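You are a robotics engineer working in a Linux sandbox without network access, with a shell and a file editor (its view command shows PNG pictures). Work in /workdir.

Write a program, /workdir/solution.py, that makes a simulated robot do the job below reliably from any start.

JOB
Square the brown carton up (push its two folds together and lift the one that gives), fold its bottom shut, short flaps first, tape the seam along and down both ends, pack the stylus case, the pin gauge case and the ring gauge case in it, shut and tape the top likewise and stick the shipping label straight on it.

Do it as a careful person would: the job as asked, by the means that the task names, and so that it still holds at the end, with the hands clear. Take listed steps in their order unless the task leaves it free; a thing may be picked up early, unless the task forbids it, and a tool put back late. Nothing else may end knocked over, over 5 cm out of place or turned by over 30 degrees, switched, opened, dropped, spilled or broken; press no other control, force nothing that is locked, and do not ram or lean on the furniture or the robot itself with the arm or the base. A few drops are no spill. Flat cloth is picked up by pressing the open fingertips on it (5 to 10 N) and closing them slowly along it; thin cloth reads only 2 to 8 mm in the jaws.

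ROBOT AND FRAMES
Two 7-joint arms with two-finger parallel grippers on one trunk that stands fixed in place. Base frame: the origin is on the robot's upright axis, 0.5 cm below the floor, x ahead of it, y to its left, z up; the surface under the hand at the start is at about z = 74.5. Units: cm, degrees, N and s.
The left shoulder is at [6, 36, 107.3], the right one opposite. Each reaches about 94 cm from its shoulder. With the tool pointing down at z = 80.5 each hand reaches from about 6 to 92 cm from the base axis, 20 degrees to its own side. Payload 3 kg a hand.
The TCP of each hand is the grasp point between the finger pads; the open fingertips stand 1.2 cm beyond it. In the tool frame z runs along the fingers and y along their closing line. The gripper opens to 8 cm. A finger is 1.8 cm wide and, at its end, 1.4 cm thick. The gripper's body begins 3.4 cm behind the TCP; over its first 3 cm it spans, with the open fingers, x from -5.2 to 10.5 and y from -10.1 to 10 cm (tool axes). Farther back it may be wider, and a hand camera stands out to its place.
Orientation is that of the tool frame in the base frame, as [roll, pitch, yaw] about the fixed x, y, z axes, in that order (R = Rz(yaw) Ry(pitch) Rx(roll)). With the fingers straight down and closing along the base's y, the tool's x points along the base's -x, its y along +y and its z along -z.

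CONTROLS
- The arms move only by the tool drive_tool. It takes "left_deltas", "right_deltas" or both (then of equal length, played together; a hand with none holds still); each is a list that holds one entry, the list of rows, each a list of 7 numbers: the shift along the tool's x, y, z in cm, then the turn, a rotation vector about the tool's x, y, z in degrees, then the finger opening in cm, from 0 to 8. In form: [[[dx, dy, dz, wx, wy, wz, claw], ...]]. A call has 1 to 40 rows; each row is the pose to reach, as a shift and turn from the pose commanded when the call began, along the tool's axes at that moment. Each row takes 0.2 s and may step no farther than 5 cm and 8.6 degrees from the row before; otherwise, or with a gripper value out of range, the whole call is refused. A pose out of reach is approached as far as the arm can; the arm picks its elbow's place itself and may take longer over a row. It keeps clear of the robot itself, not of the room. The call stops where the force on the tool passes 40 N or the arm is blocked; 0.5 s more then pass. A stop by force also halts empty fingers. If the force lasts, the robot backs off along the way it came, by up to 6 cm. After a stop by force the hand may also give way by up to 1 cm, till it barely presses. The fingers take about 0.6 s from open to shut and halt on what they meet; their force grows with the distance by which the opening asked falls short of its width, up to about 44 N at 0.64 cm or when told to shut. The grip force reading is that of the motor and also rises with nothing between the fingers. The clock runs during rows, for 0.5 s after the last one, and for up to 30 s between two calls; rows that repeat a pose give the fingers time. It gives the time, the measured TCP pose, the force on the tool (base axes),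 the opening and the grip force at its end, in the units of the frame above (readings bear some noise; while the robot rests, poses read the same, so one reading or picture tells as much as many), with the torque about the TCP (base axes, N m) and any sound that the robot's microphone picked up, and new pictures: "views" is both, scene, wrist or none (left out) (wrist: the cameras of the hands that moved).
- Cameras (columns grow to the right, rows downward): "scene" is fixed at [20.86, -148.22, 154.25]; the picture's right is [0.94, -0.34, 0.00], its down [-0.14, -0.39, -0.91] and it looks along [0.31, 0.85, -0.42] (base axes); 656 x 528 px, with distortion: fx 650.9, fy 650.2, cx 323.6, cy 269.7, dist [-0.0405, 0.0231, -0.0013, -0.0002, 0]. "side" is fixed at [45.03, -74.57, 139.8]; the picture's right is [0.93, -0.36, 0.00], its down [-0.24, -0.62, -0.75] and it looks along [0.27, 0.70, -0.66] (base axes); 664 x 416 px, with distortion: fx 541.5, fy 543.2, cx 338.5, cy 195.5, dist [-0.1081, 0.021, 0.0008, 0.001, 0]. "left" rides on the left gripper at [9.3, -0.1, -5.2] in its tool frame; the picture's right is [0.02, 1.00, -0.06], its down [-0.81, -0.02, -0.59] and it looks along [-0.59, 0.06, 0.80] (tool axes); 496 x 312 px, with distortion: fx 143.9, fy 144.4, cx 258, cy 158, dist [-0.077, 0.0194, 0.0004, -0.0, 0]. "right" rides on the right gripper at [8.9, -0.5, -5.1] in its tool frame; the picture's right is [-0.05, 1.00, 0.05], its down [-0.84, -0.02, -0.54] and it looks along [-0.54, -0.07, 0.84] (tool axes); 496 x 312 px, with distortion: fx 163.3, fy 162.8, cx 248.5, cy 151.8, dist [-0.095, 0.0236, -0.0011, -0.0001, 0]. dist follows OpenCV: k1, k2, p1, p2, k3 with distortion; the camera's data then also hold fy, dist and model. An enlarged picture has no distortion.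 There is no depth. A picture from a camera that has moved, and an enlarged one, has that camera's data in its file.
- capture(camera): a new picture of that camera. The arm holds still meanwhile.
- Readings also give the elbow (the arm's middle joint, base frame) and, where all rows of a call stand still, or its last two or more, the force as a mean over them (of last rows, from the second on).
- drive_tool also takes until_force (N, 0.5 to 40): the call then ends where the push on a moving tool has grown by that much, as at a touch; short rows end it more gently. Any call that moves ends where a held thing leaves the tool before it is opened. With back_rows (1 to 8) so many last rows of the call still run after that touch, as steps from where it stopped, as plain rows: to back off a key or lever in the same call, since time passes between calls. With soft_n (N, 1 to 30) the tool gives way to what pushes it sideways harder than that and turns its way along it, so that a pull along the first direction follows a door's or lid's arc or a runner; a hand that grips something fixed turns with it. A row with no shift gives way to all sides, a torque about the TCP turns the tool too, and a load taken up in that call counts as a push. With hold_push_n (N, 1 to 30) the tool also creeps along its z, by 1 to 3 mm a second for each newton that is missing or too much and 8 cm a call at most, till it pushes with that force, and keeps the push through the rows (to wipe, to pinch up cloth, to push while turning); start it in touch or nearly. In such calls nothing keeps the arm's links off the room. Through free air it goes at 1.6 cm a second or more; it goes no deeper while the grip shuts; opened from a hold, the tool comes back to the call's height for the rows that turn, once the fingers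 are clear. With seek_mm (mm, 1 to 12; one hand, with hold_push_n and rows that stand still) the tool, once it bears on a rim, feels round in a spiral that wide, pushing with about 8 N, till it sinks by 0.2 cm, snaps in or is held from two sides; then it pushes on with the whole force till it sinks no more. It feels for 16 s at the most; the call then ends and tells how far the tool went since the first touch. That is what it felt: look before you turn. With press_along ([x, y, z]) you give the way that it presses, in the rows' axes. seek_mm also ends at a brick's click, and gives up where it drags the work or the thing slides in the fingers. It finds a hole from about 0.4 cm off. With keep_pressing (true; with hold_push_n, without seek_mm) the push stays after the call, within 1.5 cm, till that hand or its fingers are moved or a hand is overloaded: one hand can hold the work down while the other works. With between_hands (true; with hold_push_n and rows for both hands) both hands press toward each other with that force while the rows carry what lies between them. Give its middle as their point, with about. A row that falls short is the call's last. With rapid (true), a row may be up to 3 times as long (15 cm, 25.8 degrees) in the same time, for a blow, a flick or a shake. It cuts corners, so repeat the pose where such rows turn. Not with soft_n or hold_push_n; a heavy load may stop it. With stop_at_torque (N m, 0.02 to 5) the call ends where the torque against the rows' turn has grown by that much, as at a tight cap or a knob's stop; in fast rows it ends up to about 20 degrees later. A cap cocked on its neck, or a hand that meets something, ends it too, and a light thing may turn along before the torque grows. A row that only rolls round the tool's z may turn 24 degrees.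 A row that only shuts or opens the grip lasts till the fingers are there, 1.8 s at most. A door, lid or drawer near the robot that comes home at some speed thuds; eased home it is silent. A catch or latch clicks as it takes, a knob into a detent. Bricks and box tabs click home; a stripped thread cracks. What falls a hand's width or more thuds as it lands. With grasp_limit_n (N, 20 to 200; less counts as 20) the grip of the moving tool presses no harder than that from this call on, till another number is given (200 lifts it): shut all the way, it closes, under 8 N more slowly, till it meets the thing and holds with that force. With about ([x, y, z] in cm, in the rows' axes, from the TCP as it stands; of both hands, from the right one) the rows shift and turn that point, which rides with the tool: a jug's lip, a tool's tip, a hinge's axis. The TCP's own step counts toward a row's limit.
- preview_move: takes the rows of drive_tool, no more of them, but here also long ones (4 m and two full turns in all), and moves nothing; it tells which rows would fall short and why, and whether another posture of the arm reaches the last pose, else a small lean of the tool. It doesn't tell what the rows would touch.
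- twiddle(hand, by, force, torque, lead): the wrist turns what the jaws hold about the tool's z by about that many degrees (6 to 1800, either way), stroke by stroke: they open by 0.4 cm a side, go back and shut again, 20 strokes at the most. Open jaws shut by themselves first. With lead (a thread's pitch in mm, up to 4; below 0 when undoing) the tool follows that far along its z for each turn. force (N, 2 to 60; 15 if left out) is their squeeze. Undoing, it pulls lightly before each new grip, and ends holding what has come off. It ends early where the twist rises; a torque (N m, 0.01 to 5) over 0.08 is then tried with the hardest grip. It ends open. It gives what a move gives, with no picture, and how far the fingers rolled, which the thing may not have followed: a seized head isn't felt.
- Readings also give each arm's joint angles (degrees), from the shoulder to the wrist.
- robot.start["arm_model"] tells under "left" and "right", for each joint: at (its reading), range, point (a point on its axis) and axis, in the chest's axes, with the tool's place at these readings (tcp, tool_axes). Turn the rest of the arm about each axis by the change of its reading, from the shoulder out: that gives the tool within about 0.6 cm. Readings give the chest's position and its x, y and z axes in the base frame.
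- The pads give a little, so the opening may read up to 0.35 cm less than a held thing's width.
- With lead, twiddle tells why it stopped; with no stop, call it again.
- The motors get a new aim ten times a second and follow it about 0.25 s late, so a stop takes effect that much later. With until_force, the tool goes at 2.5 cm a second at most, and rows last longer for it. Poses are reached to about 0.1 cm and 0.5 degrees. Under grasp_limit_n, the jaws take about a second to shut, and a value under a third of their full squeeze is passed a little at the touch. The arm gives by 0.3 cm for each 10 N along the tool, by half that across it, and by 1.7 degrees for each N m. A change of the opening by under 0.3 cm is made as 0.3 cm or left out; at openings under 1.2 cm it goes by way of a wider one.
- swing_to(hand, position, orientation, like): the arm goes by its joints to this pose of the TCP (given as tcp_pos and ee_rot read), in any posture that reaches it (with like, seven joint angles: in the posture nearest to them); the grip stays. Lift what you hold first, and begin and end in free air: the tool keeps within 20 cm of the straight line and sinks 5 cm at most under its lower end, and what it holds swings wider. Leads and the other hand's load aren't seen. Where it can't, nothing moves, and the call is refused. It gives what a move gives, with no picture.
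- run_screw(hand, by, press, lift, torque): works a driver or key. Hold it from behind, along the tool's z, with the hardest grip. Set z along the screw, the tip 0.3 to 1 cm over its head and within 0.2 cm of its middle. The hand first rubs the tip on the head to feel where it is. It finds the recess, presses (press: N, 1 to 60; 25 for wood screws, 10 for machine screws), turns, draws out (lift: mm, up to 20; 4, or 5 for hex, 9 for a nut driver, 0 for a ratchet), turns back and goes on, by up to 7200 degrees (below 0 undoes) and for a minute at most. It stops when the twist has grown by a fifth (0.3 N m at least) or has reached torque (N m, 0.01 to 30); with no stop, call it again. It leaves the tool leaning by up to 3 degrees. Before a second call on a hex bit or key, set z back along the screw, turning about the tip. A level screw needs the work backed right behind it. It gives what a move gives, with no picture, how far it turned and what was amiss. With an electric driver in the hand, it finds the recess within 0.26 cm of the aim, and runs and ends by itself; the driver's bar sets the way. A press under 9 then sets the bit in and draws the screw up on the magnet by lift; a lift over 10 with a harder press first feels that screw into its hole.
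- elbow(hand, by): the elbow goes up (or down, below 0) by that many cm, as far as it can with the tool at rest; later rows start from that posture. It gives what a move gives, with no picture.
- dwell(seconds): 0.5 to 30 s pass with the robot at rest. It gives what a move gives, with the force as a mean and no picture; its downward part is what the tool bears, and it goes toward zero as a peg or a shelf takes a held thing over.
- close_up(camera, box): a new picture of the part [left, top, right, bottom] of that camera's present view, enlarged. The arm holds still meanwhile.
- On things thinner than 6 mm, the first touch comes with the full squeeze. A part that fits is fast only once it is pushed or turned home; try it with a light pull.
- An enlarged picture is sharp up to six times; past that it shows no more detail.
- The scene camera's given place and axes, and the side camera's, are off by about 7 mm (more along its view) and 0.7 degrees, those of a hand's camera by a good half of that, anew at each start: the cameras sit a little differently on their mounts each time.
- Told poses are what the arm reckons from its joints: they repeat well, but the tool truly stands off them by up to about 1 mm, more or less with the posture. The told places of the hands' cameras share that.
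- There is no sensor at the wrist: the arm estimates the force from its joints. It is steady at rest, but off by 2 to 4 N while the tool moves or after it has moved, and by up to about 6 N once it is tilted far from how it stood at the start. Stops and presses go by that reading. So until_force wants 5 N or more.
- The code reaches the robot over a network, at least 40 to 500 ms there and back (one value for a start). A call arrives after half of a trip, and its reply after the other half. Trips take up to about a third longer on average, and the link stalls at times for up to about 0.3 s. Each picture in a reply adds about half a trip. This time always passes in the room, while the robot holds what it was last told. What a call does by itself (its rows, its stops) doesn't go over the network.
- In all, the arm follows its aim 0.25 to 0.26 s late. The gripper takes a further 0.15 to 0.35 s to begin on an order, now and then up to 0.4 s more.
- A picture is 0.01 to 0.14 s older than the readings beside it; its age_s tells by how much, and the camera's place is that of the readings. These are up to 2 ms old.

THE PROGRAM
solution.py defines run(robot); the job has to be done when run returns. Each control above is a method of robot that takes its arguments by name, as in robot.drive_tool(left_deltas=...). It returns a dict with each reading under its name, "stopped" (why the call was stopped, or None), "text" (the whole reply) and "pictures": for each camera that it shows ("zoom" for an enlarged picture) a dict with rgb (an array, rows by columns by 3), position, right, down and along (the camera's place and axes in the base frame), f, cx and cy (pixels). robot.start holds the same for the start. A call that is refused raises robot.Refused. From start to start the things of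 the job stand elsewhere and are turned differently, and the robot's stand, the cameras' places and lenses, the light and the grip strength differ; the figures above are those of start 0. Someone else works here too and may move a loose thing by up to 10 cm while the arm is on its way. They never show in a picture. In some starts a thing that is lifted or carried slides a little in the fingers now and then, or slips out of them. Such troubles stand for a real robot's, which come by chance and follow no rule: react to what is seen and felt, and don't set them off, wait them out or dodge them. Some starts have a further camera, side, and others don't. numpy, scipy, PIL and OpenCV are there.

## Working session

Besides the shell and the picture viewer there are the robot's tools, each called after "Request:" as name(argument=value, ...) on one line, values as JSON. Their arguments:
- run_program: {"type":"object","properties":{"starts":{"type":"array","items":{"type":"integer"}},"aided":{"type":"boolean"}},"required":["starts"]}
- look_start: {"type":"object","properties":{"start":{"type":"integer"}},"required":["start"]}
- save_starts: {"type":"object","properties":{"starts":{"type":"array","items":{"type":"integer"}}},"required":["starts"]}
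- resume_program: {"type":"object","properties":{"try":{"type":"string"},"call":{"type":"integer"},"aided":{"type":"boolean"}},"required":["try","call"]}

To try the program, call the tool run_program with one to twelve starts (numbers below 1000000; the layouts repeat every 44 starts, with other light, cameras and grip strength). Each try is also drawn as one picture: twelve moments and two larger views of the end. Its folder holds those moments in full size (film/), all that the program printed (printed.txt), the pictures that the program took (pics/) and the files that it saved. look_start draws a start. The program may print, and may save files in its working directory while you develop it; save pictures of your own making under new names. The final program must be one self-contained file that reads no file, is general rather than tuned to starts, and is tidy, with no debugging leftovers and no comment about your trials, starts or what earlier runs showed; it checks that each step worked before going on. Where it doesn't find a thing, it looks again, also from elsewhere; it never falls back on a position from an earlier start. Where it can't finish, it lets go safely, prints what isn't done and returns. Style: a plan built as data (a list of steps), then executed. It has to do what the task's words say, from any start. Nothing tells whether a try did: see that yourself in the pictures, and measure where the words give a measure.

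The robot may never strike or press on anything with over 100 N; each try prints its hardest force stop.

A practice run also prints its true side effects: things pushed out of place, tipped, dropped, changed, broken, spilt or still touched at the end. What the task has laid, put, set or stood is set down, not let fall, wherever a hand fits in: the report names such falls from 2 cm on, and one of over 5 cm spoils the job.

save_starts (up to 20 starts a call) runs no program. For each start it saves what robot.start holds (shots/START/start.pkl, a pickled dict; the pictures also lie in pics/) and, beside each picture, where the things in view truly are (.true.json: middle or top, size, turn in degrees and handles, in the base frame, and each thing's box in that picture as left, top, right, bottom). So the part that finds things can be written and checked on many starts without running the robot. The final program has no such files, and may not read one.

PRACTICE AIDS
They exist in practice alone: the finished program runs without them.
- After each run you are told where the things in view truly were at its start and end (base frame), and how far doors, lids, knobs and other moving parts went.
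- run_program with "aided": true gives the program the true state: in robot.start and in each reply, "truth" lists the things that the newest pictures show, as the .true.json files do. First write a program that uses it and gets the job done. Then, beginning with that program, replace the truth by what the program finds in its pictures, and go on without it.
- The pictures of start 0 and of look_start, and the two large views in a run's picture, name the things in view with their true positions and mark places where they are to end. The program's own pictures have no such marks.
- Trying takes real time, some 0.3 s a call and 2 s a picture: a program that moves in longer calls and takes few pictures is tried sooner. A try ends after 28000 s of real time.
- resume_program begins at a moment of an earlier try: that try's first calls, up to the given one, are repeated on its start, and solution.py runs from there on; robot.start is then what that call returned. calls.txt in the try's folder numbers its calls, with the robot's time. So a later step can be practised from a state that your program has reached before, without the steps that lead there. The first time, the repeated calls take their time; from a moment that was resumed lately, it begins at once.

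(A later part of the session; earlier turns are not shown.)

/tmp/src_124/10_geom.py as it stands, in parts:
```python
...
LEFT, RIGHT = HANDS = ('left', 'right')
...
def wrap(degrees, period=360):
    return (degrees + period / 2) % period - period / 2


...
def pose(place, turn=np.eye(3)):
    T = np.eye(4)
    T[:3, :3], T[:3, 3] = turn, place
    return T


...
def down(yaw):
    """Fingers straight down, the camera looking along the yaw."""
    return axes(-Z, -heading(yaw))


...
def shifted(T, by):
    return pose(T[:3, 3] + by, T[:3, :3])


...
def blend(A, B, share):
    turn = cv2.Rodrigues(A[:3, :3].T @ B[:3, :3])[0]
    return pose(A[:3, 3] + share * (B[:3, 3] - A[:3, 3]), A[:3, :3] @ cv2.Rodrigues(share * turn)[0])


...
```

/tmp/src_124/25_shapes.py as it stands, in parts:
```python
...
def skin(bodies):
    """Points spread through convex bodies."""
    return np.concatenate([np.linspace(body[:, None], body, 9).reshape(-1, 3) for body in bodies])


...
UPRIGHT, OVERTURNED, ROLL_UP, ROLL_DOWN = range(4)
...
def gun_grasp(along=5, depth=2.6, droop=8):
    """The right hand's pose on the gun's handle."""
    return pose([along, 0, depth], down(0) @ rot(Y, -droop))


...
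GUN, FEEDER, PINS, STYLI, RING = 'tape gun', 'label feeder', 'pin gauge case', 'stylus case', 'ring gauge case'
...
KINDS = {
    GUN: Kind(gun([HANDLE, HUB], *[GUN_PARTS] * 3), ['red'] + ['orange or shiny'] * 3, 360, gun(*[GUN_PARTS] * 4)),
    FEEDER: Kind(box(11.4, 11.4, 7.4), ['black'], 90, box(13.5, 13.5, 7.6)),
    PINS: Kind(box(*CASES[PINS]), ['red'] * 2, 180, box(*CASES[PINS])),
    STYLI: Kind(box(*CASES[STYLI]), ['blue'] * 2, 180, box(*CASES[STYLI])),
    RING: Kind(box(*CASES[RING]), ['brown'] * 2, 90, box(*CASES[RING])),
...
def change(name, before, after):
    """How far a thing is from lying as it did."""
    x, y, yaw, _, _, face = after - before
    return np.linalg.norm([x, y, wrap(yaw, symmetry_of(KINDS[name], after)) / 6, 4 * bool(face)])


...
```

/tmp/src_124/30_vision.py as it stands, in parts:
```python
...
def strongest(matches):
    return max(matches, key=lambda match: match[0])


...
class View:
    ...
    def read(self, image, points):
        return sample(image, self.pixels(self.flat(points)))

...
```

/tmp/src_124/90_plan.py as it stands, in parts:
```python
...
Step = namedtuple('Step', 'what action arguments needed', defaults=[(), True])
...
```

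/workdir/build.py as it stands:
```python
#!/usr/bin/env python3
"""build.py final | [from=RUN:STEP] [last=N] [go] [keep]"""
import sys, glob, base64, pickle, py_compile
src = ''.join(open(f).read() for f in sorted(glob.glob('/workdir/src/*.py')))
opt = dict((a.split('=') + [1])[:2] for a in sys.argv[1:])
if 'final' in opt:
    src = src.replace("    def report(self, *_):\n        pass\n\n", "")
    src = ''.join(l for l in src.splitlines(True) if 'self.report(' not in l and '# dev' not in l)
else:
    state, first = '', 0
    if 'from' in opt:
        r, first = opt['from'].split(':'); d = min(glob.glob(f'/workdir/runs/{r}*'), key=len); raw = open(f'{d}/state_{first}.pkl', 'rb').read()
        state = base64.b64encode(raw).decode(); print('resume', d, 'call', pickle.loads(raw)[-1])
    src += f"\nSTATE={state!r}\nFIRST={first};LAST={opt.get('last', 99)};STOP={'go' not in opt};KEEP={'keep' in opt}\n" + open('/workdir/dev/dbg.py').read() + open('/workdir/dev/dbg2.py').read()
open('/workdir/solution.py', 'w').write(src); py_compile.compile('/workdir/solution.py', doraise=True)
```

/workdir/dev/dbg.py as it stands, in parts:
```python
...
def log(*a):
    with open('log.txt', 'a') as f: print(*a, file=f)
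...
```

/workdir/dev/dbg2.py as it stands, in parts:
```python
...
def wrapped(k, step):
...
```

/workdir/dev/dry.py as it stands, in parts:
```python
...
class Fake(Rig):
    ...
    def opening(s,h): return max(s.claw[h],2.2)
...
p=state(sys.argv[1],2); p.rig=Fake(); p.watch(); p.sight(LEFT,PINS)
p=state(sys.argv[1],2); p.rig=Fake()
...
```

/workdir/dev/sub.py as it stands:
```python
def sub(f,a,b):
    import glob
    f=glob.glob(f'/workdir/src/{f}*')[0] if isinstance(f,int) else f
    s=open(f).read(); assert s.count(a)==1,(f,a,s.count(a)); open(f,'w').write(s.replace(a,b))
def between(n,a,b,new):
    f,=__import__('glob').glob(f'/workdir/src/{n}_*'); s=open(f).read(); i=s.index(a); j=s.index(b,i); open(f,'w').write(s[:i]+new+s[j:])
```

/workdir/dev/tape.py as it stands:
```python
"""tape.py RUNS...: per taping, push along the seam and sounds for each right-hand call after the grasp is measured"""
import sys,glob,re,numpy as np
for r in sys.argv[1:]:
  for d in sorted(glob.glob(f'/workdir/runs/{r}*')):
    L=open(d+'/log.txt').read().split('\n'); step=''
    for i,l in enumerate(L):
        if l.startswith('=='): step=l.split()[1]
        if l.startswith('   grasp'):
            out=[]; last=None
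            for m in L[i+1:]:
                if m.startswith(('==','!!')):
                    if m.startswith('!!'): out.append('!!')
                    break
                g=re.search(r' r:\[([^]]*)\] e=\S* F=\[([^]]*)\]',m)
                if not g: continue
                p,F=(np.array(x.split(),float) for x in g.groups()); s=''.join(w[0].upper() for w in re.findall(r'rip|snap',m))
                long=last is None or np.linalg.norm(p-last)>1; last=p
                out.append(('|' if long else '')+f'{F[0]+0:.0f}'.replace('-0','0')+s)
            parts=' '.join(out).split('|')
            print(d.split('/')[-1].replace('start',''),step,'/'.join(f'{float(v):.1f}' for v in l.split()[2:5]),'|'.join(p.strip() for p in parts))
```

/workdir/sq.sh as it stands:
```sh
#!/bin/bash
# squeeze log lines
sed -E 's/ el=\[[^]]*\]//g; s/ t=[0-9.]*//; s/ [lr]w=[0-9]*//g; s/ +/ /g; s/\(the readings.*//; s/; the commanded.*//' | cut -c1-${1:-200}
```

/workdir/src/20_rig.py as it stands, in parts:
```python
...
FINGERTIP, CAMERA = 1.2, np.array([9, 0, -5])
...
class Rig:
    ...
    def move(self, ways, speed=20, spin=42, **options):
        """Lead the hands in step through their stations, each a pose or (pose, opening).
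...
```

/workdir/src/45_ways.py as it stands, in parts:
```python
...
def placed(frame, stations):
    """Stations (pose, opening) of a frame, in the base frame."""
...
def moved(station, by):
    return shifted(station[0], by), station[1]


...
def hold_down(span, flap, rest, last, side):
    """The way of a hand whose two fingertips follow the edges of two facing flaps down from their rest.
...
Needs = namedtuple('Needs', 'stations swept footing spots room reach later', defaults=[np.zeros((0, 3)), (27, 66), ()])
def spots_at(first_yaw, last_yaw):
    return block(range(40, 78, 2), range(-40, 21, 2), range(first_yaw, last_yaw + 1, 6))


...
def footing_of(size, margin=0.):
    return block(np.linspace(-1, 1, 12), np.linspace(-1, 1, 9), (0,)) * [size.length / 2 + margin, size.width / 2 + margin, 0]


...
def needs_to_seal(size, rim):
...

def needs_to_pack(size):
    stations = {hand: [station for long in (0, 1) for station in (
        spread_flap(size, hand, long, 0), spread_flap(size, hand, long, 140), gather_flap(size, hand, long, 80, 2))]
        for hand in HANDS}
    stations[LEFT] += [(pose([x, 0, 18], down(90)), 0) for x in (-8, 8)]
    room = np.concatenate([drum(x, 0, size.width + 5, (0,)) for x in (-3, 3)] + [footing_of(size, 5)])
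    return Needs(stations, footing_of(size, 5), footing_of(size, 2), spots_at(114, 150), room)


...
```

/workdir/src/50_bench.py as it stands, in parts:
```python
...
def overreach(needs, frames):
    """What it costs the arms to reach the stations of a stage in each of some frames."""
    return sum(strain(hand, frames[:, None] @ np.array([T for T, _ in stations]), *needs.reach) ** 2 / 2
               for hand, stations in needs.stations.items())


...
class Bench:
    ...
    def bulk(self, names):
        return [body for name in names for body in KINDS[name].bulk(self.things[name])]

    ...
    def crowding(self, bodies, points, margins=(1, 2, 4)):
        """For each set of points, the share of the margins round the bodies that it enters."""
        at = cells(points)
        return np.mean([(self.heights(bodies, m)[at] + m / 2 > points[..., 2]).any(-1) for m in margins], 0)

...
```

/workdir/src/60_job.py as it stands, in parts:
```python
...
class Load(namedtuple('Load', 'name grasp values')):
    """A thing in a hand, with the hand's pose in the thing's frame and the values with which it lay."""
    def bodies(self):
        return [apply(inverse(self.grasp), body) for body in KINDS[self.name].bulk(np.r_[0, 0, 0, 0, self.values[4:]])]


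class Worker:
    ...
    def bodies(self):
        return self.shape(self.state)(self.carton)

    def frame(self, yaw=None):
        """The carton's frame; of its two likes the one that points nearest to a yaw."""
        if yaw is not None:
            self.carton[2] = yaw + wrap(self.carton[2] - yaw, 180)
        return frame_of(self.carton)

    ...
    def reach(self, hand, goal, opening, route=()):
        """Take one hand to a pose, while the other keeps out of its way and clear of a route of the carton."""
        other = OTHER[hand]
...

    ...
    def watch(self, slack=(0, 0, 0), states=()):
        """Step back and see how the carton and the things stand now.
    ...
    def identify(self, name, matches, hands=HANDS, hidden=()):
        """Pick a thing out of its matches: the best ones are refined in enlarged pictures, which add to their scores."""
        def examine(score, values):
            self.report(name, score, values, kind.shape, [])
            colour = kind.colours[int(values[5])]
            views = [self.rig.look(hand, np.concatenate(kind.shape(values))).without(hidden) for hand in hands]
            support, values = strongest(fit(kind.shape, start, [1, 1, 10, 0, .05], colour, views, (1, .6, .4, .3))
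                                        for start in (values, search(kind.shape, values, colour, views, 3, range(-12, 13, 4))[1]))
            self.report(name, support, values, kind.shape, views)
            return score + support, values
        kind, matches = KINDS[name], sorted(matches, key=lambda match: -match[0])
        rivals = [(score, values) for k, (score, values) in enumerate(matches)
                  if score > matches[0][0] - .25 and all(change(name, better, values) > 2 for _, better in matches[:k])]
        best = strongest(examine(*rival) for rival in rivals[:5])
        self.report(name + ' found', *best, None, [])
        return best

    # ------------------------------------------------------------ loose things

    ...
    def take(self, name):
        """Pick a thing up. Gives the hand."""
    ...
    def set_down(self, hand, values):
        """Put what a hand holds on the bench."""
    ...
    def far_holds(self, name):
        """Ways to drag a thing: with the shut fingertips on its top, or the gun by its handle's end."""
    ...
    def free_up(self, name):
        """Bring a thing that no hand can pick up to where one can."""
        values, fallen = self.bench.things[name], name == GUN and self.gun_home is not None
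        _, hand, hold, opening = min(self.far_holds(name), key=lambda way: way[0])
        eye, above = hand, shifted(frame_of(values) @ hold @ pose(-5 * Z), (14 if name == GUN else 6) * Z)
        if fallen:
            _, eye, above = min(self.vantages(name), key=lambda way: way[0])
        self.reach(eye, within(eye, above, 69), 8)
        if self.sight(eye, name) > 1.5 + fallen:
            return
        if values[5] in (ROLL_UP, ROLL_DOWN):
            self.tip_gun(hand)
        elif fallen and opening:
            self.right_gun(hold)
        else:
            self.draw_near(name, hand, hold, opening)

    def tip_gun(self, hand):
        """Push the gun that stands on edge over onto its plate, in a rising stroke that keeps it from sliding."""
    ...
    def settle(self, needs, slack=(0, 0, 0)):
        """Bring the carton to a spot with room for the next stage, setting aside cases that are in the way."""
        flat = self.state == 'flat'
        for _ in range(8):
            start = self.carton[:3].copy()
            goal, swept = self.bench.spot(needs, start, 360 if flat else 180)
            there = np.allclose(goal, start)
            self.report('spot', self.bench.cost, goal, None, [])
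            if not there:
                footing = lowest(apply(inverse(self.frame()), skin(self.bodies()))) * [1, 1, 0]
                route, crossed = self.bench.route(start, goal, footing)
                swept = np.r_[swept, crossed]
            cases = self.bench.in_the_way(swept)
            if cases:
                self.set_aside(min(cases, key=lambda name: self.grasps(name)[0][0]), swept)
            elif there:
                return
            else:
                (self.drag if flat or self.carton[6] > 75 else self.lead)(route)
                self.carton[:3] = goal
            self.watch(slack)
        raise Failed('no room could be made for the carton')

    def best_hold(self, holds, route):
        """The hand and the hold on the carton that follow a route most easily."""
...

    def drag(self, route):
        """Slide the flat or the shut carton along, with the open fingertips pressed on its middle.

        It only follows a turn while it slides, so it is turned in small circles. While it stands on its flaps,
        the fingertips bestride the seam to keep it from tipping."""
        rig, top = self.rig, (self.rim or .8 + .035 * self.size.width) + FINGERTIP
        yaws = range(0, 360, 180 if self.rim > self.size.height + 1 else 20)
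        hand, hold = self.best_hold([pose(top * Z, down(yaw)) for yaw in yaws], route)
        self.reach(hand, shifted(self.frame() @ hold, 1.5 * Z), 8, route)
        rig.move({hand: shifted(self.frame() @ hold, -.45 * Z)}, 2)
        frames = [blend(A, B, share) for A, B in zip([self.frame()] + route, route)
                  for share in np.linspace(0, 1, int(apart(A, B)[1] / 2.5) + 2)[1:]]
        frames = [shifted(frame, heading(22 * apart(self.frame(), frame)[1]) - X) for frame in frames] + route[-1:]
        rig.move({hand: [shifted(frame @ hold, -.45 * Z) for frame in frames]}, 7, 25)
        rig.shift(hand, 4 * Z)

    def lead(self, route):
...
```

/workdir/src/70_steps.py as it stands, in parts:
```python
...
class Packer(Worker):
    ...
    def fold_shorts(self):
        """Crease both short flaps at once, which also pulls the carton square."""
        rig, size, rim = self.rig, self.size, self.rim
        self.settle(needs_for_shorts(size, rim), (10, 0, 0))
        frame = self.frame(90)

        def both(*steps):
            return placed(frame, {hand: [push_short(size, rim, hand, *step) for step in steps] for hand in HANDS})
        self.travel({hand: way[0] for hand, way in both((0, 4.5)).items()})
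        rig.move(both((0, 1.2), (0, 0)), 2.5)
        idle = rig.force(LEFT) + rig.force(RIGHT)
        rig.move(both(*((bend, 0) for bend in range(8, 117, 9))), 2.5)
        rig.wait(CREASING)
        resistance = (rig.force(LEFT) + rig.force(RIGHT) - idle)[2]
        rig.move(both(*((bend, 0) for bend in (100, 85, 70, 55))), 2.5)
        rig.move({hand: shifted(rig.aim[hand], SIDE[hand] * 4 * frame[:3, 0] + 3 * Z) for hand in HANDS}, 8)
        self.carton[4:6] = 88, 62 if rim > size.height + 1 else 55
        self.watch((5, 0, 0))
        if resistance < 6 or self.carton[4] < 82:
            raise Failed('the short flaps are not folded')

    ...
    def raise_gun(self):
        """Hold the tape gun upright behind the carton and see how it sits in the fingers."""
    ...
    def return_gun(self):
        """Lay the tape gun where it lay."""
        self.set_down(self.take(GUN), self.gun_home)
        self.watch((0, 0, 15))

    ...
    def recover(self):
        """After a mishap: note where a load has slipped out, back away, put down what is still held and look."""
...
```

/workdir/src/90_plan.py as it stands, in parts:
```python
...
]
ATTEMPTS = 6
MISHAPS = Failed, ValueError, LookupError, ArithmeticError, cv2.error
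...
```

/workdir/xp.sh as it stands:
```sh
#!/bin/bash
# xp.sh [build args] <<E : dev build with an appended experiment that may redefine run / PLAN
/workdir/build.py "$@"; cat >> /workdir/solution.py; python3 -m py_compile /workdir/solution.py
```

```bash
cd /workdir && cat > /tmp/e.py <<'E'
exec(open('dev/sub.py').read())
sub(60,"""        best = strongest(examine(*rival) for rival in rivals[:5])
""","""        best = strongest(examine(*rival) for rival in rivals[:5])
        if name == GUN and best[0] < 1:  # its red handle alone matches either way round and on any face
            best = strongest([best] + [examine(rivals[0][0], np.r_[best[1][:5] + [0, 0, turn, 0, 0], face])
                                       for turn, face in product((0, 180), range(len(kind.colours)))])
""")
between(60,"    def drag(self, route):","        frames = [blend(A, B, share)",'''    def drag(self, route):
        """Slide the flat or the folded carton along, with the open fingertips pressed on its middle.

        It only follows a turn while it slides, so it is turned in small circles. The fingertips bestride the seam
        where they have to hold it shut or to keep the tall carton from tipping."""
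        rig, size, top = self.rig, self.size, (self.rim or .8 + .035 * self.size.width) + FINGERTIP
        gaping = self.state == 'standing' and self.carton[6] < 75
        yaws = range(0, 360, 180 if gaping or self.rim > size.height + 1 else 20)
        hand, hold = self.best_hold([pose(top * Z, down(yaw)) for yaw in yaws], route)
        way = [(shifted(self.frame() @ hold, -.45 * Z), 8)]
        if gaping:
            way = placed(shifted(way[0][0] @ pose(FINGERTIP * Z, down(0)), .2 * Z),
                         hold_down(size.width, size.flap, min(self.carton[6], 60), 90, 1))
        self.reach(hand, *moved(way[0], 2 * Z), route)
        rig.move({hand: way}, 2)
''')
sub(60,"(self.drag if flat or self.carton[6] > 75 else self.lead)","(self.drag if flat or self.carton[5] > 75 else self.lead)")
sub(60,"""        if values[5] in (ROLL_UP, ROLL_DOWN):
            self.tip_gun(hand)""","""        on_edge = values[5] in (ROLL_UP, ROLL_DOWN)
        if fallen and self.bench.crowding(self.bodies(), skin(KINDS[GUN].bulk(values)), (7 if on_edge or cost > 25 else 1,)):
            self.settle(needs_to_stand_clear(self.size, self.rim))
        elif on_edge:
            self.tip_gun(hand)""")
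sub(60,"_, hand, hold, opening = min(self.far_holds(name)","cost, hand, hold, opening = min(self.far_holds(name)")
sub(45,"def needs_to_pack(size):",'''def needs_to_stand_clear(size, rim):
    stations = {hand: [(pose((rim + FINGERTIP) * Z, down(0)), 8)] for hand in HANDS}
    return Needs(stations, footing_of(size, 7), footing_of(size, 3), spots_at(-18, 30))


def needs_to_pack(size):''')
sub(70,"""        rig, size, rim = self.rig, self.size, self.rim
        grasp = self.raise_gun()
""","""        rig, size, rim = self.rig, self.size, self.rim
        if overreach(needs_to_seal(size, rim), self.frame(15)[None])[0] > 2.5 or not -20 < self.carton[1] < 6:
            self.return_gun()
            self.settle(needs_to_seal(size, rim), (0, 0, 15))
        grasp = self.raise_gun()
""")
sub(70,"""        self.set_down(self.take(GUN), self.gun_home)
        self.watch((0, 0, 15))""","""        if self.held or self.gun_home is not None and change(GUN, self.gun_home, self.bench.things[GUN]) > 3:
            self.set_down(self.take(GUN), self.gun_home)
        self.watch((0, 0, 15))""")
E
python3 /tmp/e.py; ./build.py go && python3 dev/dry.py 122_start38 2>&1 | tail -3; tail -2 runs/126_start106/calls.txt; grep -n '^== 7\|^== end' runs/126_start106/log.txt | tail -2; ls runs/126_start106/state*; ./xp.sh from=126_start106:8 go <<'E' 2>/dev/null
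E
```

```text
dry run done
606 1360.7 s close_up
607 1361.3 s close_up
369:== 7 tape the bottom (call 570)
394:== end (call 598)
runs/126_start106/state_30.pkl
runs/126_start106/state_7.pkl
runs/126_start106/state_8.pkl
resume /workdir/runs/126_start106 call 598
```

```bash
cd /workdir && ./build.py from=126_start106:8 last=10 go 2>/dev/null; sed -i 's/^FIRST=8;/FIRST=7;/' solution.py; grep -c '^FIRST=7' solution.py
```

```text
resume /workdir/runs/126_start106 call 598
1
```

Request:
resume_program(try="126_start106", call=607)

```text
start 106: the program ran to its end; ended at 2278 s after 561 calls; force stops 1, the hardest at 43 N; side effects: none; picture: runs/127_start106/film.png
truly, at the start (base frame, cm): stylus case middle [51.7, -2.2, 76.1], turned -75.0 degrees; brown carton inside top [63.8, -14.6, 82.5], turned -148.0 degrees; pin gauge case middle [68.0, 7.0, 76.3], turned -37.0 degrees; ring gauge case middle [77.4, 5.8, 76.4], turned -1.0 degrees; shipping label middle [72.4, 17.9, 82.3], turned -79.0 degrees; brown carton back bottom flap middle [48.9, -18.8, 75.8], turned to 0.0 degrees (shut 90.0, open 0.0); brown carton right bottom flap middle [47.0, -20.5, 75.2], turned to -0.0 degrees (shut 90.0, open 0.0); brown carton back wall middle [53.8, -26.4, 75.8], turned to 178.0 degrees (shut 90.0, open 0.0); brown carton right wall middle [51.6, -27.8, 75.2], turned to 2.0 degrees (shut 90.0, open 0.0); brown carton back top flap middle [58.6, -34.1, 75.8], turned to 0.0 degrees (shut 90.0, open 0.0); brown carton right top flap middle [56.3, -35.1, 75.2], turned to -0.0 degrees (shut 90.0, open 0.0); brown carton front bottom flap middle [61.4, -10.9, 74.9], turned to 0.0 degrees (shut 90.0, open 0.0); brown carton left bottom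 flap middle [63.8, -9.9, 75.6], turned to 0.0 degrees (shut 90.0, open 0.0); label feeder middle [74.9, 18.4, 78.5], turned -79.0 degrees; yellow lead plug middle [65.3, 37.3, 75.4], turned -175.0 degrees; brown carton left wall middle [68.4, -17.2, 75.6], turned to 2.0 degrees (shut 90.0, open 0.0)
truly, at the end (base frame, cm): brown carton middle [59.1, 1.1, 87.5], turned 139.0 degrees; stylus case middle [52.4, 40.2, 76.1], turned 14.0 degrees; brown carton inside top [54.1, -4.6, 92.2], turned 139.0 degrees; pin gauge case middle [42.1, 52.1, 76.3], turned -8.0 degrees; ring gauge case middle [34.1, 38.1, 76.4], turned 85.0 degrees; shipping label middle [72.4, 17.9, 82.3], turned -79.0 degrees; brown carton right bottom flap middle [49.3, -0.4, 92.4], turned to 90.0 degrees (shut 90.0, open 0.0); brown carton back bottom flap middle [51.5, -7.4, 92.8], turned to 90.3 degrees (shut 90.0, open 0.0); brown carton right wall middle [46.4, 2.1, 87.5], turned to 89.6 degrees (shut 90.0, open 0.0); brown carton back wall middle [49.0, -10.2, 87.5], turned to 90.4 degrees (shut 90.0, open 0.0); brown carton front bottom flap middle [56.6, -1.7, 92.8], turned to 90.3 degrees (shut 90.0, open 0.0); brown carton left bottom flap middle [58.8, -8.7, 92.4], turned to 90.0 degrees (shut 90.0, open 0.0); brown carton left wall middle [61.6, -11.2, 87.5], turned to 89.6 degrees (shut 90.0, open 0.0); brown carton right top flap middle [46.5, 2.1, 78.8], turned to -0.0 degrees (shut 90.0, open 0.0)
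truly, parts that move: brown carton back bottom flap turns from 90 (shut) to 0 (open) degrees: 0 at the start, 0 to 90.3 on the way, 90.3 at the end; brown carton right bottom flap turns from 90 (shut) to 0 (open) degrees: -0 at the start, -0 to 90 on the way, 90 at the end; brown carton back wall turns from 90 (shut) to 0 (open) degrees: 178 at the start, 90.3 to 178 on the way, 90.4 at the end; brown carton right wall turns from 90 (shut) to 0 (open) degrees: 2 at the start, 2 to 89.7 on the way, 89.6 at the end; brown carton back top flap turns from 90 (shut) to 0 (open) degrees: 0 at the start, -0.8 to 16.3 on the way, 3.6 at the end; brown carton right top flap turns from 90 (shut) to 0 (open) degrees: -0 at the start, -0 to -0 on the way, -0 at the end; brown carton front bottom flap turns from 90 (shut) to 0 (open) degrees: 0 at the start, 0 to 90.3 on the way, 90.3 at the end; brown carton left bottom flap turns from 90 (shut) to 0 (open) degrees: 0 at the start, 0 to 90 on the way, 90 at the end
Could not tape the bottom: the tape gun could not be picked up.
Could not tape the bottom: a pose is out of reach.
Could not step back: stopped in row 40 (right hand): the held thing left the tool; the commanded pose is now the measured one.
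Could not tape the bottom: a pose is out of reach.
Could not tape the bottom: stopped in row 4 (right hand): the held thing left the tool; the commanded pose is now the measured one.
Could not tape the bottom: a pose is out of reach.
Could not tape the bottom: stopped in row 32 (right hand): the held thing left the tool; the commanded pose is now the measured one.
Not done: tape the bottom; put the tape gun back; turn the carton over.
```

```bash
cd /workdir && cat > gs.sh <<'E'
#!/bin/bash
# condensed log of a run into /tmp/l.txt
grep -v '^   tape gun [-0-9]' runs/$1/log.txt | grep -v 'g=3.0.*g=3.0' | grep -v 'l:\[ *3[78]\.*[0-9]* *20\.*[0-9]* *11[89]' | sed -E 's/ l:\[[^]]*\] e=[0-9.]* F=\[[^]]*\] g=0.0//; s/e=0\.[0-9]* //g; s/F=\[ *-?[0-5]\.? +-?[0-5]\.? +-?[0-5]\.?\] //g; s/ 7[345]\.[0-9][0-9] / /' | ./sq.sh 150 > /tmp/l.txt; wc -l < /tmp/l.txt
E
chmod +x gs.sh; ./gs.sh 127_start106; grep -n -v '^#' /tmp/l.txt | cut -c1-130; grep -n 'stopped' /tmp/l.txt | grep '#'
```

```text
206
1:== 7 tape the bottom (call 598)
3: tape gun found 0.30 -9.83 507.72 74.75 1.01 3.00 
4: tape gun found 0.86 86.79 -9.10 634.39 0.99 0.00 
6: tape gun found 0.66 87.18 -8.70 970.13 0.99 3.00 
7: tape gun found 0.82 86.70 -9.08 994.51 1.00 0.00 
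9: tape gun found 0.58 87.11 -9.42 1335.45 1.00 3.00 
10: tape gun found 0.82 86.69 -9.09 1354.26 1.00 0.00 
12: tape gun found 0.63 86.96 -8.57 1690.65 0.99 3.00 
13: tape gun found 0.76 86.81 -9.10 274.35 1.00 0.00 
15: tape gun found 0.78 87.35 -10.21 630.14 0.96 1.00 
16: tape gun found 0.87 86.75 -9.09 273.89 1.00 0.00 
18: tape gun found 0.62 87.03 -8.63 610.42 0.99 3.00 
19: tape gun found 0.88 86.76 -9.06 635.39 0.99 0.00 
21: tape gun found 0.86 87.37 -10.22 990.06 0.96 1.00 
23: tape gun found 0.86 86.74 -9.04 994.47 1.00 0.00 
25: tape gun found 1.04 87.35 -10.06 990.81 0.97 1.00 
36:!! Failed('the tape gun could not be picked up') ['tape_seam:1931', 'return_gun:1978', 'take:1514']
38: carton 0.81 54.23 -4.88 -41.07 89.82 85.00 55.03 
39:== 7 tape the bottom (call 924)
41: tape gun found 1.45 -26.41 989.75 74.75 0.97 1.00 
54: tape gun found 1.66 66.64 -60.41 0.61 1.01 0.00 
66: grasp 0.72 4.79 2.32 16.64 
92:!! OutOfReach('a pose is out of reach') ['tape_seam:1965', 'roll:1939', 'move:229', 'follow:237']
97: carton 0.63 54.16 -4.70 -42.35 90.84 85.00 59.90 
98: tape gun moved 0.66 65.18 -34.56 335.33 0.99 0.00 
99: tape gun found 1.44 65.12 -34.19 336.04 1.00 0.00 
100:== 7 tape the bottom (call 999)
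102: tape gun found 1.69 65.22 -34.22 336.48 1.01 0.00 
111: grasp 0.75 4.74 2.37 8.75 
123:!! OutOfReach('a pose is out of reach') ['tape_seam:1957', 'roll:1939', 'move:229', 'follow:237']
134: carton 0.63 54.11 -4.70 -42.52 90.94 85.00 53.77 
135:== 7 tape the bottom (call 1038)
137: tape gun found 1.72 69.41 -58.20 9.23 0.99 0.00 
143:!! Failed('stopped in row 4 (right hand): the held thing left the tool
145: carton 0.64 54.14 -4.69 -42.48 90.72 85.00 62.61 
146: tape gun found 1.52 68.38 -59.98 9.69 1.00 0.00 
147:== 7 tape the bottom (call 1061)
149: tape gun found 1.74 68.57 -59.91 9.03 1.00 0.00 
158: grasp 0.73 4.79 2.44 8.57 
182:!! OutOfReach('a pose is out of reach') ['tape_seam:1965', 'roll:1939', 'move:229', 'follow:237']
191: carton 0.69 54.02 -4.59 -42.48 90.79 85.00 64.08 
192:== 7 tape the bottom (call 1110)
194: tape gun found 1.78 69.38 -58.12 9.62 1.00 0.00 
201:!! Failed('stopped in row 32 (right hand): the held thing left the tool
204: carton 0.72 54.06 -4.61 -42.05 90.46 85.00 68.12 
205: tape gun found 0.92 80.05 -13.48 213.50 0.99 3.00 
206:== end (call 1159)
95:#985 r:[ 67.1 -43.8 86.8] g=0.0 heard: snap | hardest press of base, trunk or arm so far: 44 N | stopped in row 40 (right hand): the held thing left t
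142:#1046 r:[ 74 -57.4 83.3] g=0.2 hardest press of base, trunk or arm so far: 44 N | stopped in row 4 (right hand): the held thing left the tool
200:#1119 r:[ 61.5 -22.8 103.2] g=0.7 hardest press of base, trunk or arm so far: 44 N | stopped in row 32 (right hand): the held thing left the tool
```

View /workdir/runs/127_start106/film.png

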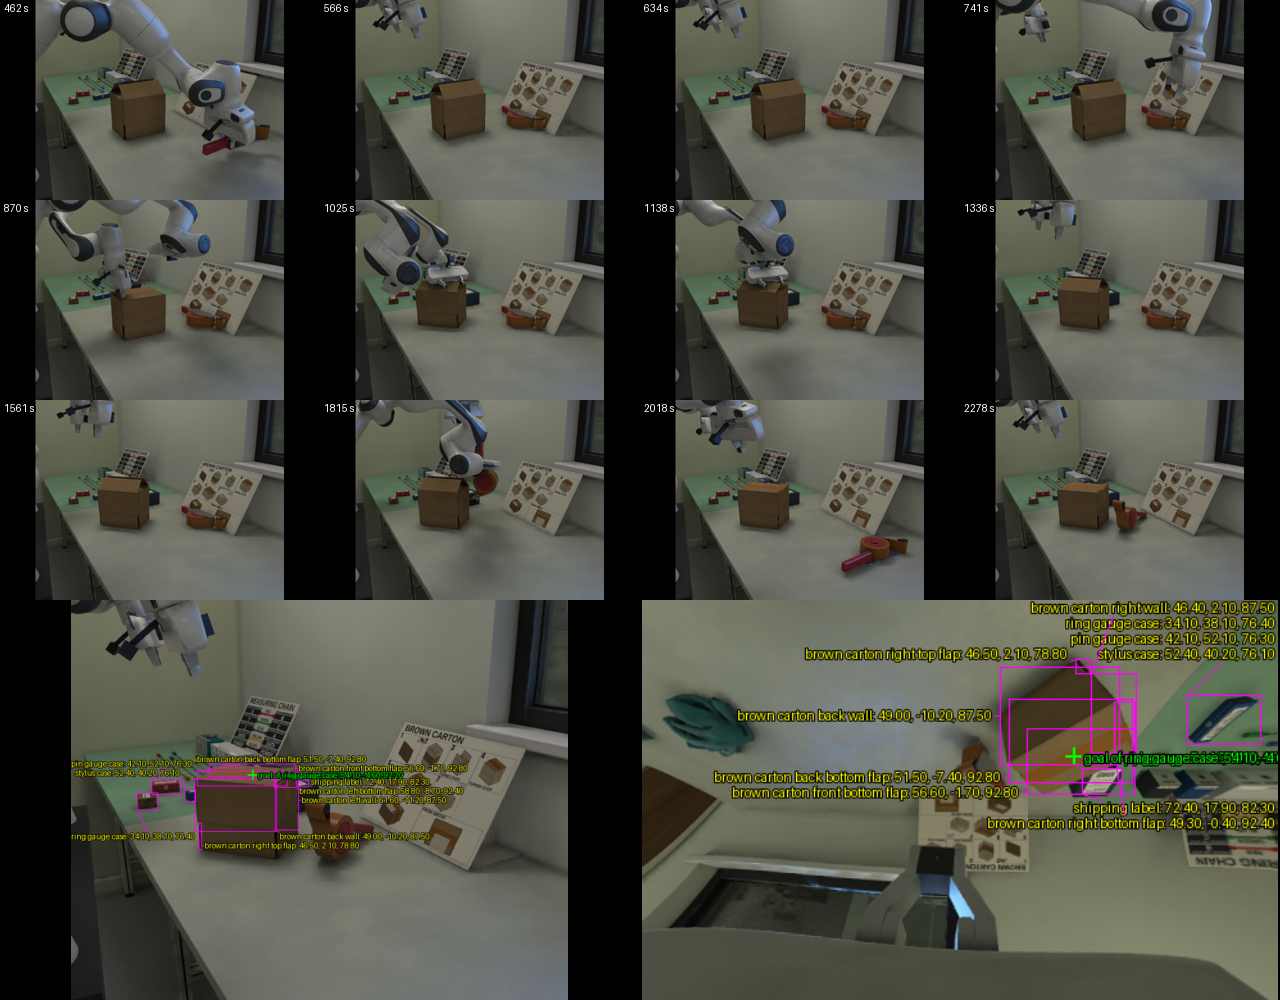

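```bash
cd /workdir && python3 - <<'E'
import glob,re
from collections import Counter
up=[]
for f in glob.glob('runs/12*/log.txt')+glob.glob('runs/11[789]*/log.txt'):
    L=[l.split('|')[0].split() for l in open(f) if l.startswith('   tape gun')]
    for k,l in enumerate(L):
        if l[2]=='found' and l[-1]=='0.00':
            s=[m for m in L[max(k-30,0):k] if m[2] not in('found','moved') and m[3:6]==l[4:7]]
            if s: up.append((float(s[-1][2]),float(l[3]),f[5:17]))
print(len(up)); print([u for u in sorted(up) if u[0]<.66 and '106' not in u[2] and 'start10' not in u[2]]); print(sorted(Counter(round(u[0],2) for u in up if 'start10' in u[2] and u[0]<.7).items()))
E
```

```text
383
[(0.06, -0.09, '121_start30/'), (0.07, -0.1, '121_start30/'), (0.08, -0.11, '121_start30/'), (0.09, -0.09, '121_start30/'), (0.09, -0.08, '121_start30/'), (0.09, -0.06, '121_start30/'), (0.1, -0.08, '121_start30/'), (0.11, 0.29, '121_start32/'), (0.12, -0.03, '121_start30/'), (0.13, 0.0, '121_start30/'), (0.14, -0.07, '121_start30/'), (0.14, 0.01, '121_start30/'), (0.15, 0.32, '121_start32/'), (0.16, -0.02, '121_start30/'), (0.16, -0.01, '121_start30/'), (0.16, -0.0, '121_start30/'), (0.16, 0.12, '121_start35/'), (0.19, 0.37, '118_start9/l'), (0.19, 0.37, '118_start9/l'), (0.19, 0.38, '118_start9/l'), (0.19, 0.38, '118_start9/l'), (0.19, 0.39, '118_start9/l'), (0.19, 0.4, '118_start9/l'), (0.2, 0.09, '121_start31/'), (0.2, 0.39, '118_start9/l'), (0.2, 0.39, '118_start9/l'), (0.2, 0.4, '118_start9/l'), (0.2, 0.4, '118_start9/l'), (0.21, 0.32, '121_start32/'), (0.21, 0.4, '118_start9/l'), (0.21, 0.41, '118_start9/l'), (0.21, 0.41, '118_start9/l'), (0.21, 0.41, '118_start9/l'), (0.21, 0.42, '118_start9/l'), (0.22, 0.27, '121_start35/'), (0.22, 0.37, '121_start32/'), (0.22, 0.4, '118_start9/l'),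 (0.22, 0.4, '118_start9/l'), (0.22, 0.41, '118_start9/l'), (0.22, 0.42, '118_start9/l'), (0.22, 0.42, '118_start9/l'), (0.22, 0.42, '118_start9/l'), (0.22, 0.42, '121_start32/'), (0.22, 0.5, '121_start28/'), (0.23, 0.42, '118_start9/l'), (0.23, 0.42, '118_start9/l'), (0.23, 0.43, '121_start35/'), (0.23, 0.47, '121_start28/'), (0.23, 0.48, '121_start28/'), (0.23, 0.49, '121_start28/'), (0.23, 0.49, '121_start28/'), (0.23, 0.5, '121_start28/'), (0.23, 0.5, '121_start28/'), (0.23, 0.5, '121_start28/'), (0.23, 0.51, '121_start28/'), (0.24, 0.43, '118_start9/l'), (0.24, 0.48, '121_start28/'), (0.24, 0.48, '121_start28/'), (0.24, 0.48, '121_start28/'), (0.24, 0.5, '121_start28/'), (0.24, 0.51, '121_start28/'), (0.25, 0.47, '121_start28/'), (0.25, 0.48, '121_start28/'), (0.25, 0.48, '121_start28/'), (0.25, 0.49, '121_start28/'), (0.25, 0.5, '121_start28/'), (0.25, 0.5, '121_start28/'), (0.25, 0.51, '121_start28/'), (0.25, 0.51, '121_start28/'), (0.25, 0.51, '121_start28/'), (0.25, 0.52, '121_start28/'), (0.25, 0.53, '121_start28/'), (0.25, 0.55, '121_start28/'), (0.26, 0.5, '121_start28/'), (0.26, 0.5, '121_start28/'), (0.26, 0.51, '121_start28/'), (0.26, 0.52, '121_start28/'), (0.26, 0.53, '121_start28/'), (0.27, 0.29, '121_start35/'), (0.27, 0.32, '118_start13/'), (0.27, 0.51, '121_start28/'), (0.27, 0.51, '121_start28/'), (0.27, 0.55, '121_start28/'), (0.28, 0.51, '121_start28/'), (0.29, 0.5, '121_start35/'), (0.32, 0.46, '121_start35/'), (0.32, 0.54, '121_start28/'), (0.33, 0.5, '121_start28/'), (0.34, 0.29, '121_start35/'), (0.34, 0.56, '121_start28/'), (0.36, 0.51, '121_start35/'), (0.39, 0.58, '121_start28/'), (0.39, 0.59, '121_start28/'), (0.39, 0.68, '121_start35/'), (0.39, 0.69, '121_start35/'), (0.39, 0.72, '121_start35/'), (0.4, 0.63, '121_start35/'), (0.4, 0.68, '121_start35/'),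 (0.41, 0.67, '121_start35/'), (0.42, 0.57, '121_start35/'), (0.42, 1.04, '120_start13/'), (0.44, 0.61, '121_start27/'), (0.44, 0.69, '121_start34/'), (0.45, 0.58, '121_start28/'), (0.46, 0.61, '121_start28/'), (0.47, 0.61, '121_start28/'), (0.47, 0.69, '121_start28/'), (0.48, 0.59, '121_start32/'), (0.48, 0.6, '121_start28/'), (0.48, 0.63, '121_start32/'), (0.48, 0.78, '121_start30/'), (0.49, 1.12, '121_start27/'), (0.5, 0.6, '121_start28/'), (0.5, 0.6, '121_start32/'), (0.5, 0.65, '121_start28/'), (0.5, 0.65, '121_start28/'), (0.5, 0.88, '118_start9/l'), (0.5, 1.02, '121_start27/'), (0.51, 0.61, '121_start28/'), (0.51, 0.77, '121_start28/'), (0.52, 0.62, '121_start28/'), (0.52, 0.65, '121_start28/'), (0.53, 1.14, '120_start18/'), (0.54, 0.66, '121_start28/'), (0.54, 0.69, '121_start28/'), (0.54, 1.16, '121_start27/'), (0.55, 0.73, '121_start32/'), (0.56, 0.71, '121_start28/'), (0.56, 1.16, '120_start16/'), (0.58, 0.75, '121_start28/'), (0.58, 1.02, '121_start30/'), (0.59, 1.02, '121_start30/'), (0.59, 1.03, '121_start30/'), (0.6, 0.76, '121_start28/'), (0.6, 1.03, '121_start30/'), (0.6, 1.04, '121_start30/'), (0.6, 1.13, '121_start30/'), (0.61, 0.75, '121_start28/'), (0.61, 0.79, '121_start28/'), (0.61, 0.82, '121_start32/'), (0.62, 0.83, '121_start32/'), (0.62, 0.85, '121_start32/'), (0.63, 0.71, '121_start28/'), (0.63, 0.83, '121_start28/'), (0.64, 0.74, '121_start28/'), (0.65, 0.79, '121_start28/')]
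[(0.21, 1), (0.29, 1), (0.31, 1), (0.34, 1), (0.35, 2), (0.41, 1), (0.43, 4), (0.44, 2), (0.45, 5), (0.46, 6), (0.5, 1), (0.51, 3), (0.52, 14), (0.53, 11), (0.54, 5), (0.55, 1), (0.56, 1), (0.57, 1), (0.58, 3), (0.6, 1), (0.61, 1)]
```

```bash
cd /workdir && cat > /tmp/e.py <<'E'
exec(open('dev/sub.py').read())
sub(60,"""            best = strongest([best] + [examine(rivals[0][0], np.r_[best[1][:5] + [0, 0, turn, 0, 0], face])
                                       for turn, face in product((0, 180), range(len(kind.colours)))])
""","""            twins = [examine(rivals[0][0], np.r_[best[1][:2], wrap(best[1][2] + turn), best[1][3:5], face])
                     for turn, face in product((0, 180), range(len(kind.colours)))]
            best = strongest((score - .3 * (score < .95 and values[5] == UPRIGHT), values) for score, values in [best, *twins])
""")
sub(70,"""        if overreach(needs_to_seal(size, rim), self.frame(15)[None])[0] > 2.5 or not -20 < self.carton[1] < 6:
            self.return_gun()
            self.settle(needs_to_seal(size, rim), (0, 0, 15))
""","""        needs = needs_to_seal(size, rim)
        if overreach(needs, self.frame(15)[None])[0] > 2.5 or (abs(needs.spots - self.carton[:3]) > [3, 3, 7]).any(1).all():
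            self.return_gun()
            self.settle(needs, (0, 0, 15))
""")
sub(90,"ATTEMPTS = 6","ATTEMPTS = 8")
E
python3 /tmp/e.py; ./build.py go && python3 dev/dry.py 122_start38 2>&1 | tail -3
./xp.sh from=124_start106:7 last=10 go <<'E' 2>/dev/null
def prime(p):
    v = p.bench.things.pop(GUN); p.gun_home = v; p.held[RIGHT] = Load(GUN, gun_grasp(), v)
    log('gap', p.rig.opening(RIGHT))
    if p.rig.opening(RIGHT) > 1.5:
        with suppress(Failed): p.rig.move({RIGHT: [(p.rig.aim[RIGHT], 4)] * 3 + [(p.rig.aim[RIGHT], 0)] * 4}, 6)
    p.recover()
PLAN = [wrapped(30, Step('prime', prime))] + PLAN
E
```

```text
dry run done
resume /workdir/runs/124_start106 call 190
```

Request:
resume_program(try="124_start106", call=199)

```text
start 106: the program ran to its end; ended at 900 s after 176 calls; force stops 0; side effects: none; picture: runs/128_start106/film.png
truly, at the start (base frame, cm): stylus case middle [51.7, -2.2, 76.1], turned -75.0 degrees; brown carton inside top [63.8, -14.6, 82.5], turned -148.0 degrees; pin gauge case middle [68.0, 7.0, 76.3], turned -37.0 degrees; ring gauge case middle [77.4, 5.8, 76.4], turned -1.0 degrees; shipping label middle [72.4, 17.9, 82.3], turned -79.0 degrees; brown carton back bottom flap middle [48.9, -18.8, 75.8], turned to 0.0 degrees (shut 90.0, open 0.0); brown carton right bottom flap middle [47.0, -20.5, 75.2], turned to -0.0 degrees (shut 90.0, open 0.0); brown carton back wall middle [53.8, -26.4, 75.8], turned to 178.0 degrees (shut 90.0, open 0.0); brown carton right wall middle [51.6, -27.8, 75.2], turned to 2.0 degrees (shut 90.0, open 0.0); brown carton back top flap middle [58.6, -34.1, 75.8], turned to 0.0 degrees (shut 90.0, open 0.0); brown carton right top flap middle [56.3, -35.1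, 75.2], turned to -0.0 degrees (shut 90.0, open 0.0); brown carton front bottom flap middle [61.4, -10.9, 74.9], turned to 0.0 degrees (shut 90.0, open 0.0); brown carton left bottom flap middle [63.8, -9.9, 75.6], turned to 0.0 degrees (shut 90.0, open 0.0); label feeder middle [74.9, 18.4, 78.5], turned -79.0 degrees; yellow lead plug middle [65.3, 37.3, 75.4], turned -175.0 degrees; brown carton left wall middle [68.4, -17.2, 75.6], turned to 2.0 degrees (shut 90.0, open 0.0)
truly, at the end (base frame, cm): brown carton middle [56.2, -5.3, 80.2], turned -54.0 degrees; stylus case middle [52.4, 40.2, 76.1], turned 14.0 degrees; pin gauge case middle [42.1, 52.1, 76.3], turned -8.0 degrees; ring gauge case middle [34.1, 38.1, 76.4], turned 85.0 degrees; shipping label middle [72.4, 17.9, 82.3], turned -79.0 degrees; brown carton left top flap middle [44.1, -1.8, 88.9], turned to 0.0 degrees (shut 90.0, open 0.0); brown carton back top flap middle [44.2, -14.4, 89.2], turned to 1.0 degrees (shut 90.0, open 0.0); brown carton right top flap middle [56.2, -18.0, 88.9], turned to 0.0 degrees (shut 90.0, open 0.0); brown carton front top flap middle [56.2, -5.3, 89.2], turned to -0.5 degrees (shut 90.0, open 0.0); brown carton left wall middle [44.1, -1.8, 80.2], turned to 89.2 degrees (shut 90.0, open 0.0); brown carton back wall middle [44.1, -14.4, 80.2], turned to 90.8 degrees (shut 90.0, open 0.0); brown carton right wall middle [56.1, -18.0, 80.2], turned to 89.2 degrees (shut 90.0, open 0.0)
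truly, parts that move: brown carton back bottom flap turns from 90 (shut) to 0 (open) degrees: 0 at the start, 0 to 90.3 on the way, 90.2 at the end; brown carton right bottom flap turns from 90 (shut) to 0 (open) degrees: -0 at the start, -0 to 90 on the way, 89.9 at the end; brown carton back wall turns from 90 (shut) to 0 (open) degrees: 178 at the start, 90.3 to 178 on the way, 90.8 at the end; brown carton right wall turns from 90 (shut) to 0 (open) degrees: 2 at the start, 2 to 89.7 on the way, 89.2 at the end; brown carton back top flap turns from 90 (shut) to 0 (open) degrees: 0 at the start, -0.1 to 1.9 on the way, 1 at the end; brown carton right top flap turns from 90 (shut) to 0 (open) degrees: -0 at the start, -0 to -0 on the way, 0 at the end; brown carton front bottom flap turns from 90 (shut) to 0 (open) degrees: 0 at the start, 0 to 90.3 on the way, 90.2 at the end; brown carton left bottom flap turns from 90 (shut) to 0 (open) degrees: 0 at the start, 0 to 90 on the way, 89.9 at the end
```

```bash
cd /workdir && ./gs.sh 128_start106; grep -n -v '^#' /tmp/l.txt | cut -c1-130; python3 dev/tape.py 128; grep -A7 -m1 ' spot' /tmp/l.txt; ./build.py go
```

```text
136
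1:== 30 prime (call 190)
2:gap 2.2
5: carton 0.80 56.75 -16.42 6.03 88.88 85.00 49.39 
6: tape gun found 0.77 86.16 -9.93 -89.71 1.02 1.00 
7:== 7 tape the bottom (call 229)
9: tape gun found 1.02 86.81 -10.58 -91.64 0.98 1.00 
18: tape gun found 1.48 -26.86 -93.93 74.75 0.97 1.00 
27: tape gun found 1.59 68.95 -47.63 -94.03 0.97 1.00 
40: tape gun found 1.61 67.08 -60.09 -0.04 1.00 0.00 
51: carton 0.80 54.58 -16.44 4.25 88.88 85.00 51.13 
52: spot 5.11 62.00 -6.00 0.00 
59: carton 0.80 61.89 -6.23 1.06 88.88 85.00 54.26 
60: spot 3.11 61.89 -6.23 1.06 
65: tape gun found 1.73 69.58 -58.00 9.61 1.00 0.00 
74: grasp 0.69 4.71 2.38 9.97 
108:== 8 put the tape gun back (call 337)
115: carton 0.71 61.79 -6.05 1.46 90.00 90.00 88.40 
116:== 9 turn the carton over (call 345)
117: spot 2.16 50.00 -10.00 18.00 
123: carton 0.72 50.16 -9.79 17.94 90.00 90.00 88.40 
124: spot 0.15 50.16 -9.79 17.94 
135: carton 0.70 50.16 -10.07 126.47 90.00 0.00 0.00 
136:== end (call 366)
128_106 7 4.7/2.4/10.0 |-2 -1 2 3R|2R|-1R -2 -2 -2 -2R -3|-4RRRR|0|-2 -2 -3 -7R|-7RR|-8S|-1
 spot 5.11 62.00 -6.00 0.00 
#280 r:[ 54.4 -16.1 100.7] g=8.0 
#281 r:[ 54.5 -16.5 94.6] F=[0 1 8] g=4.5 
#282 r:[ 54.5 -16.5 94.2] F=[-2 -1 13] g=4.5 
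#283 r:[61.8 -6 94.2] F=[-5 1 8] g=4.5 
#284 r:[61.9 -6 97.8] g=4.5 
#285 r:[ 43.9 -34.1 114.7] g=0.0 
 carton 0.80 61.89 -6.23 1.06 88.88 85.00 54.26 
```

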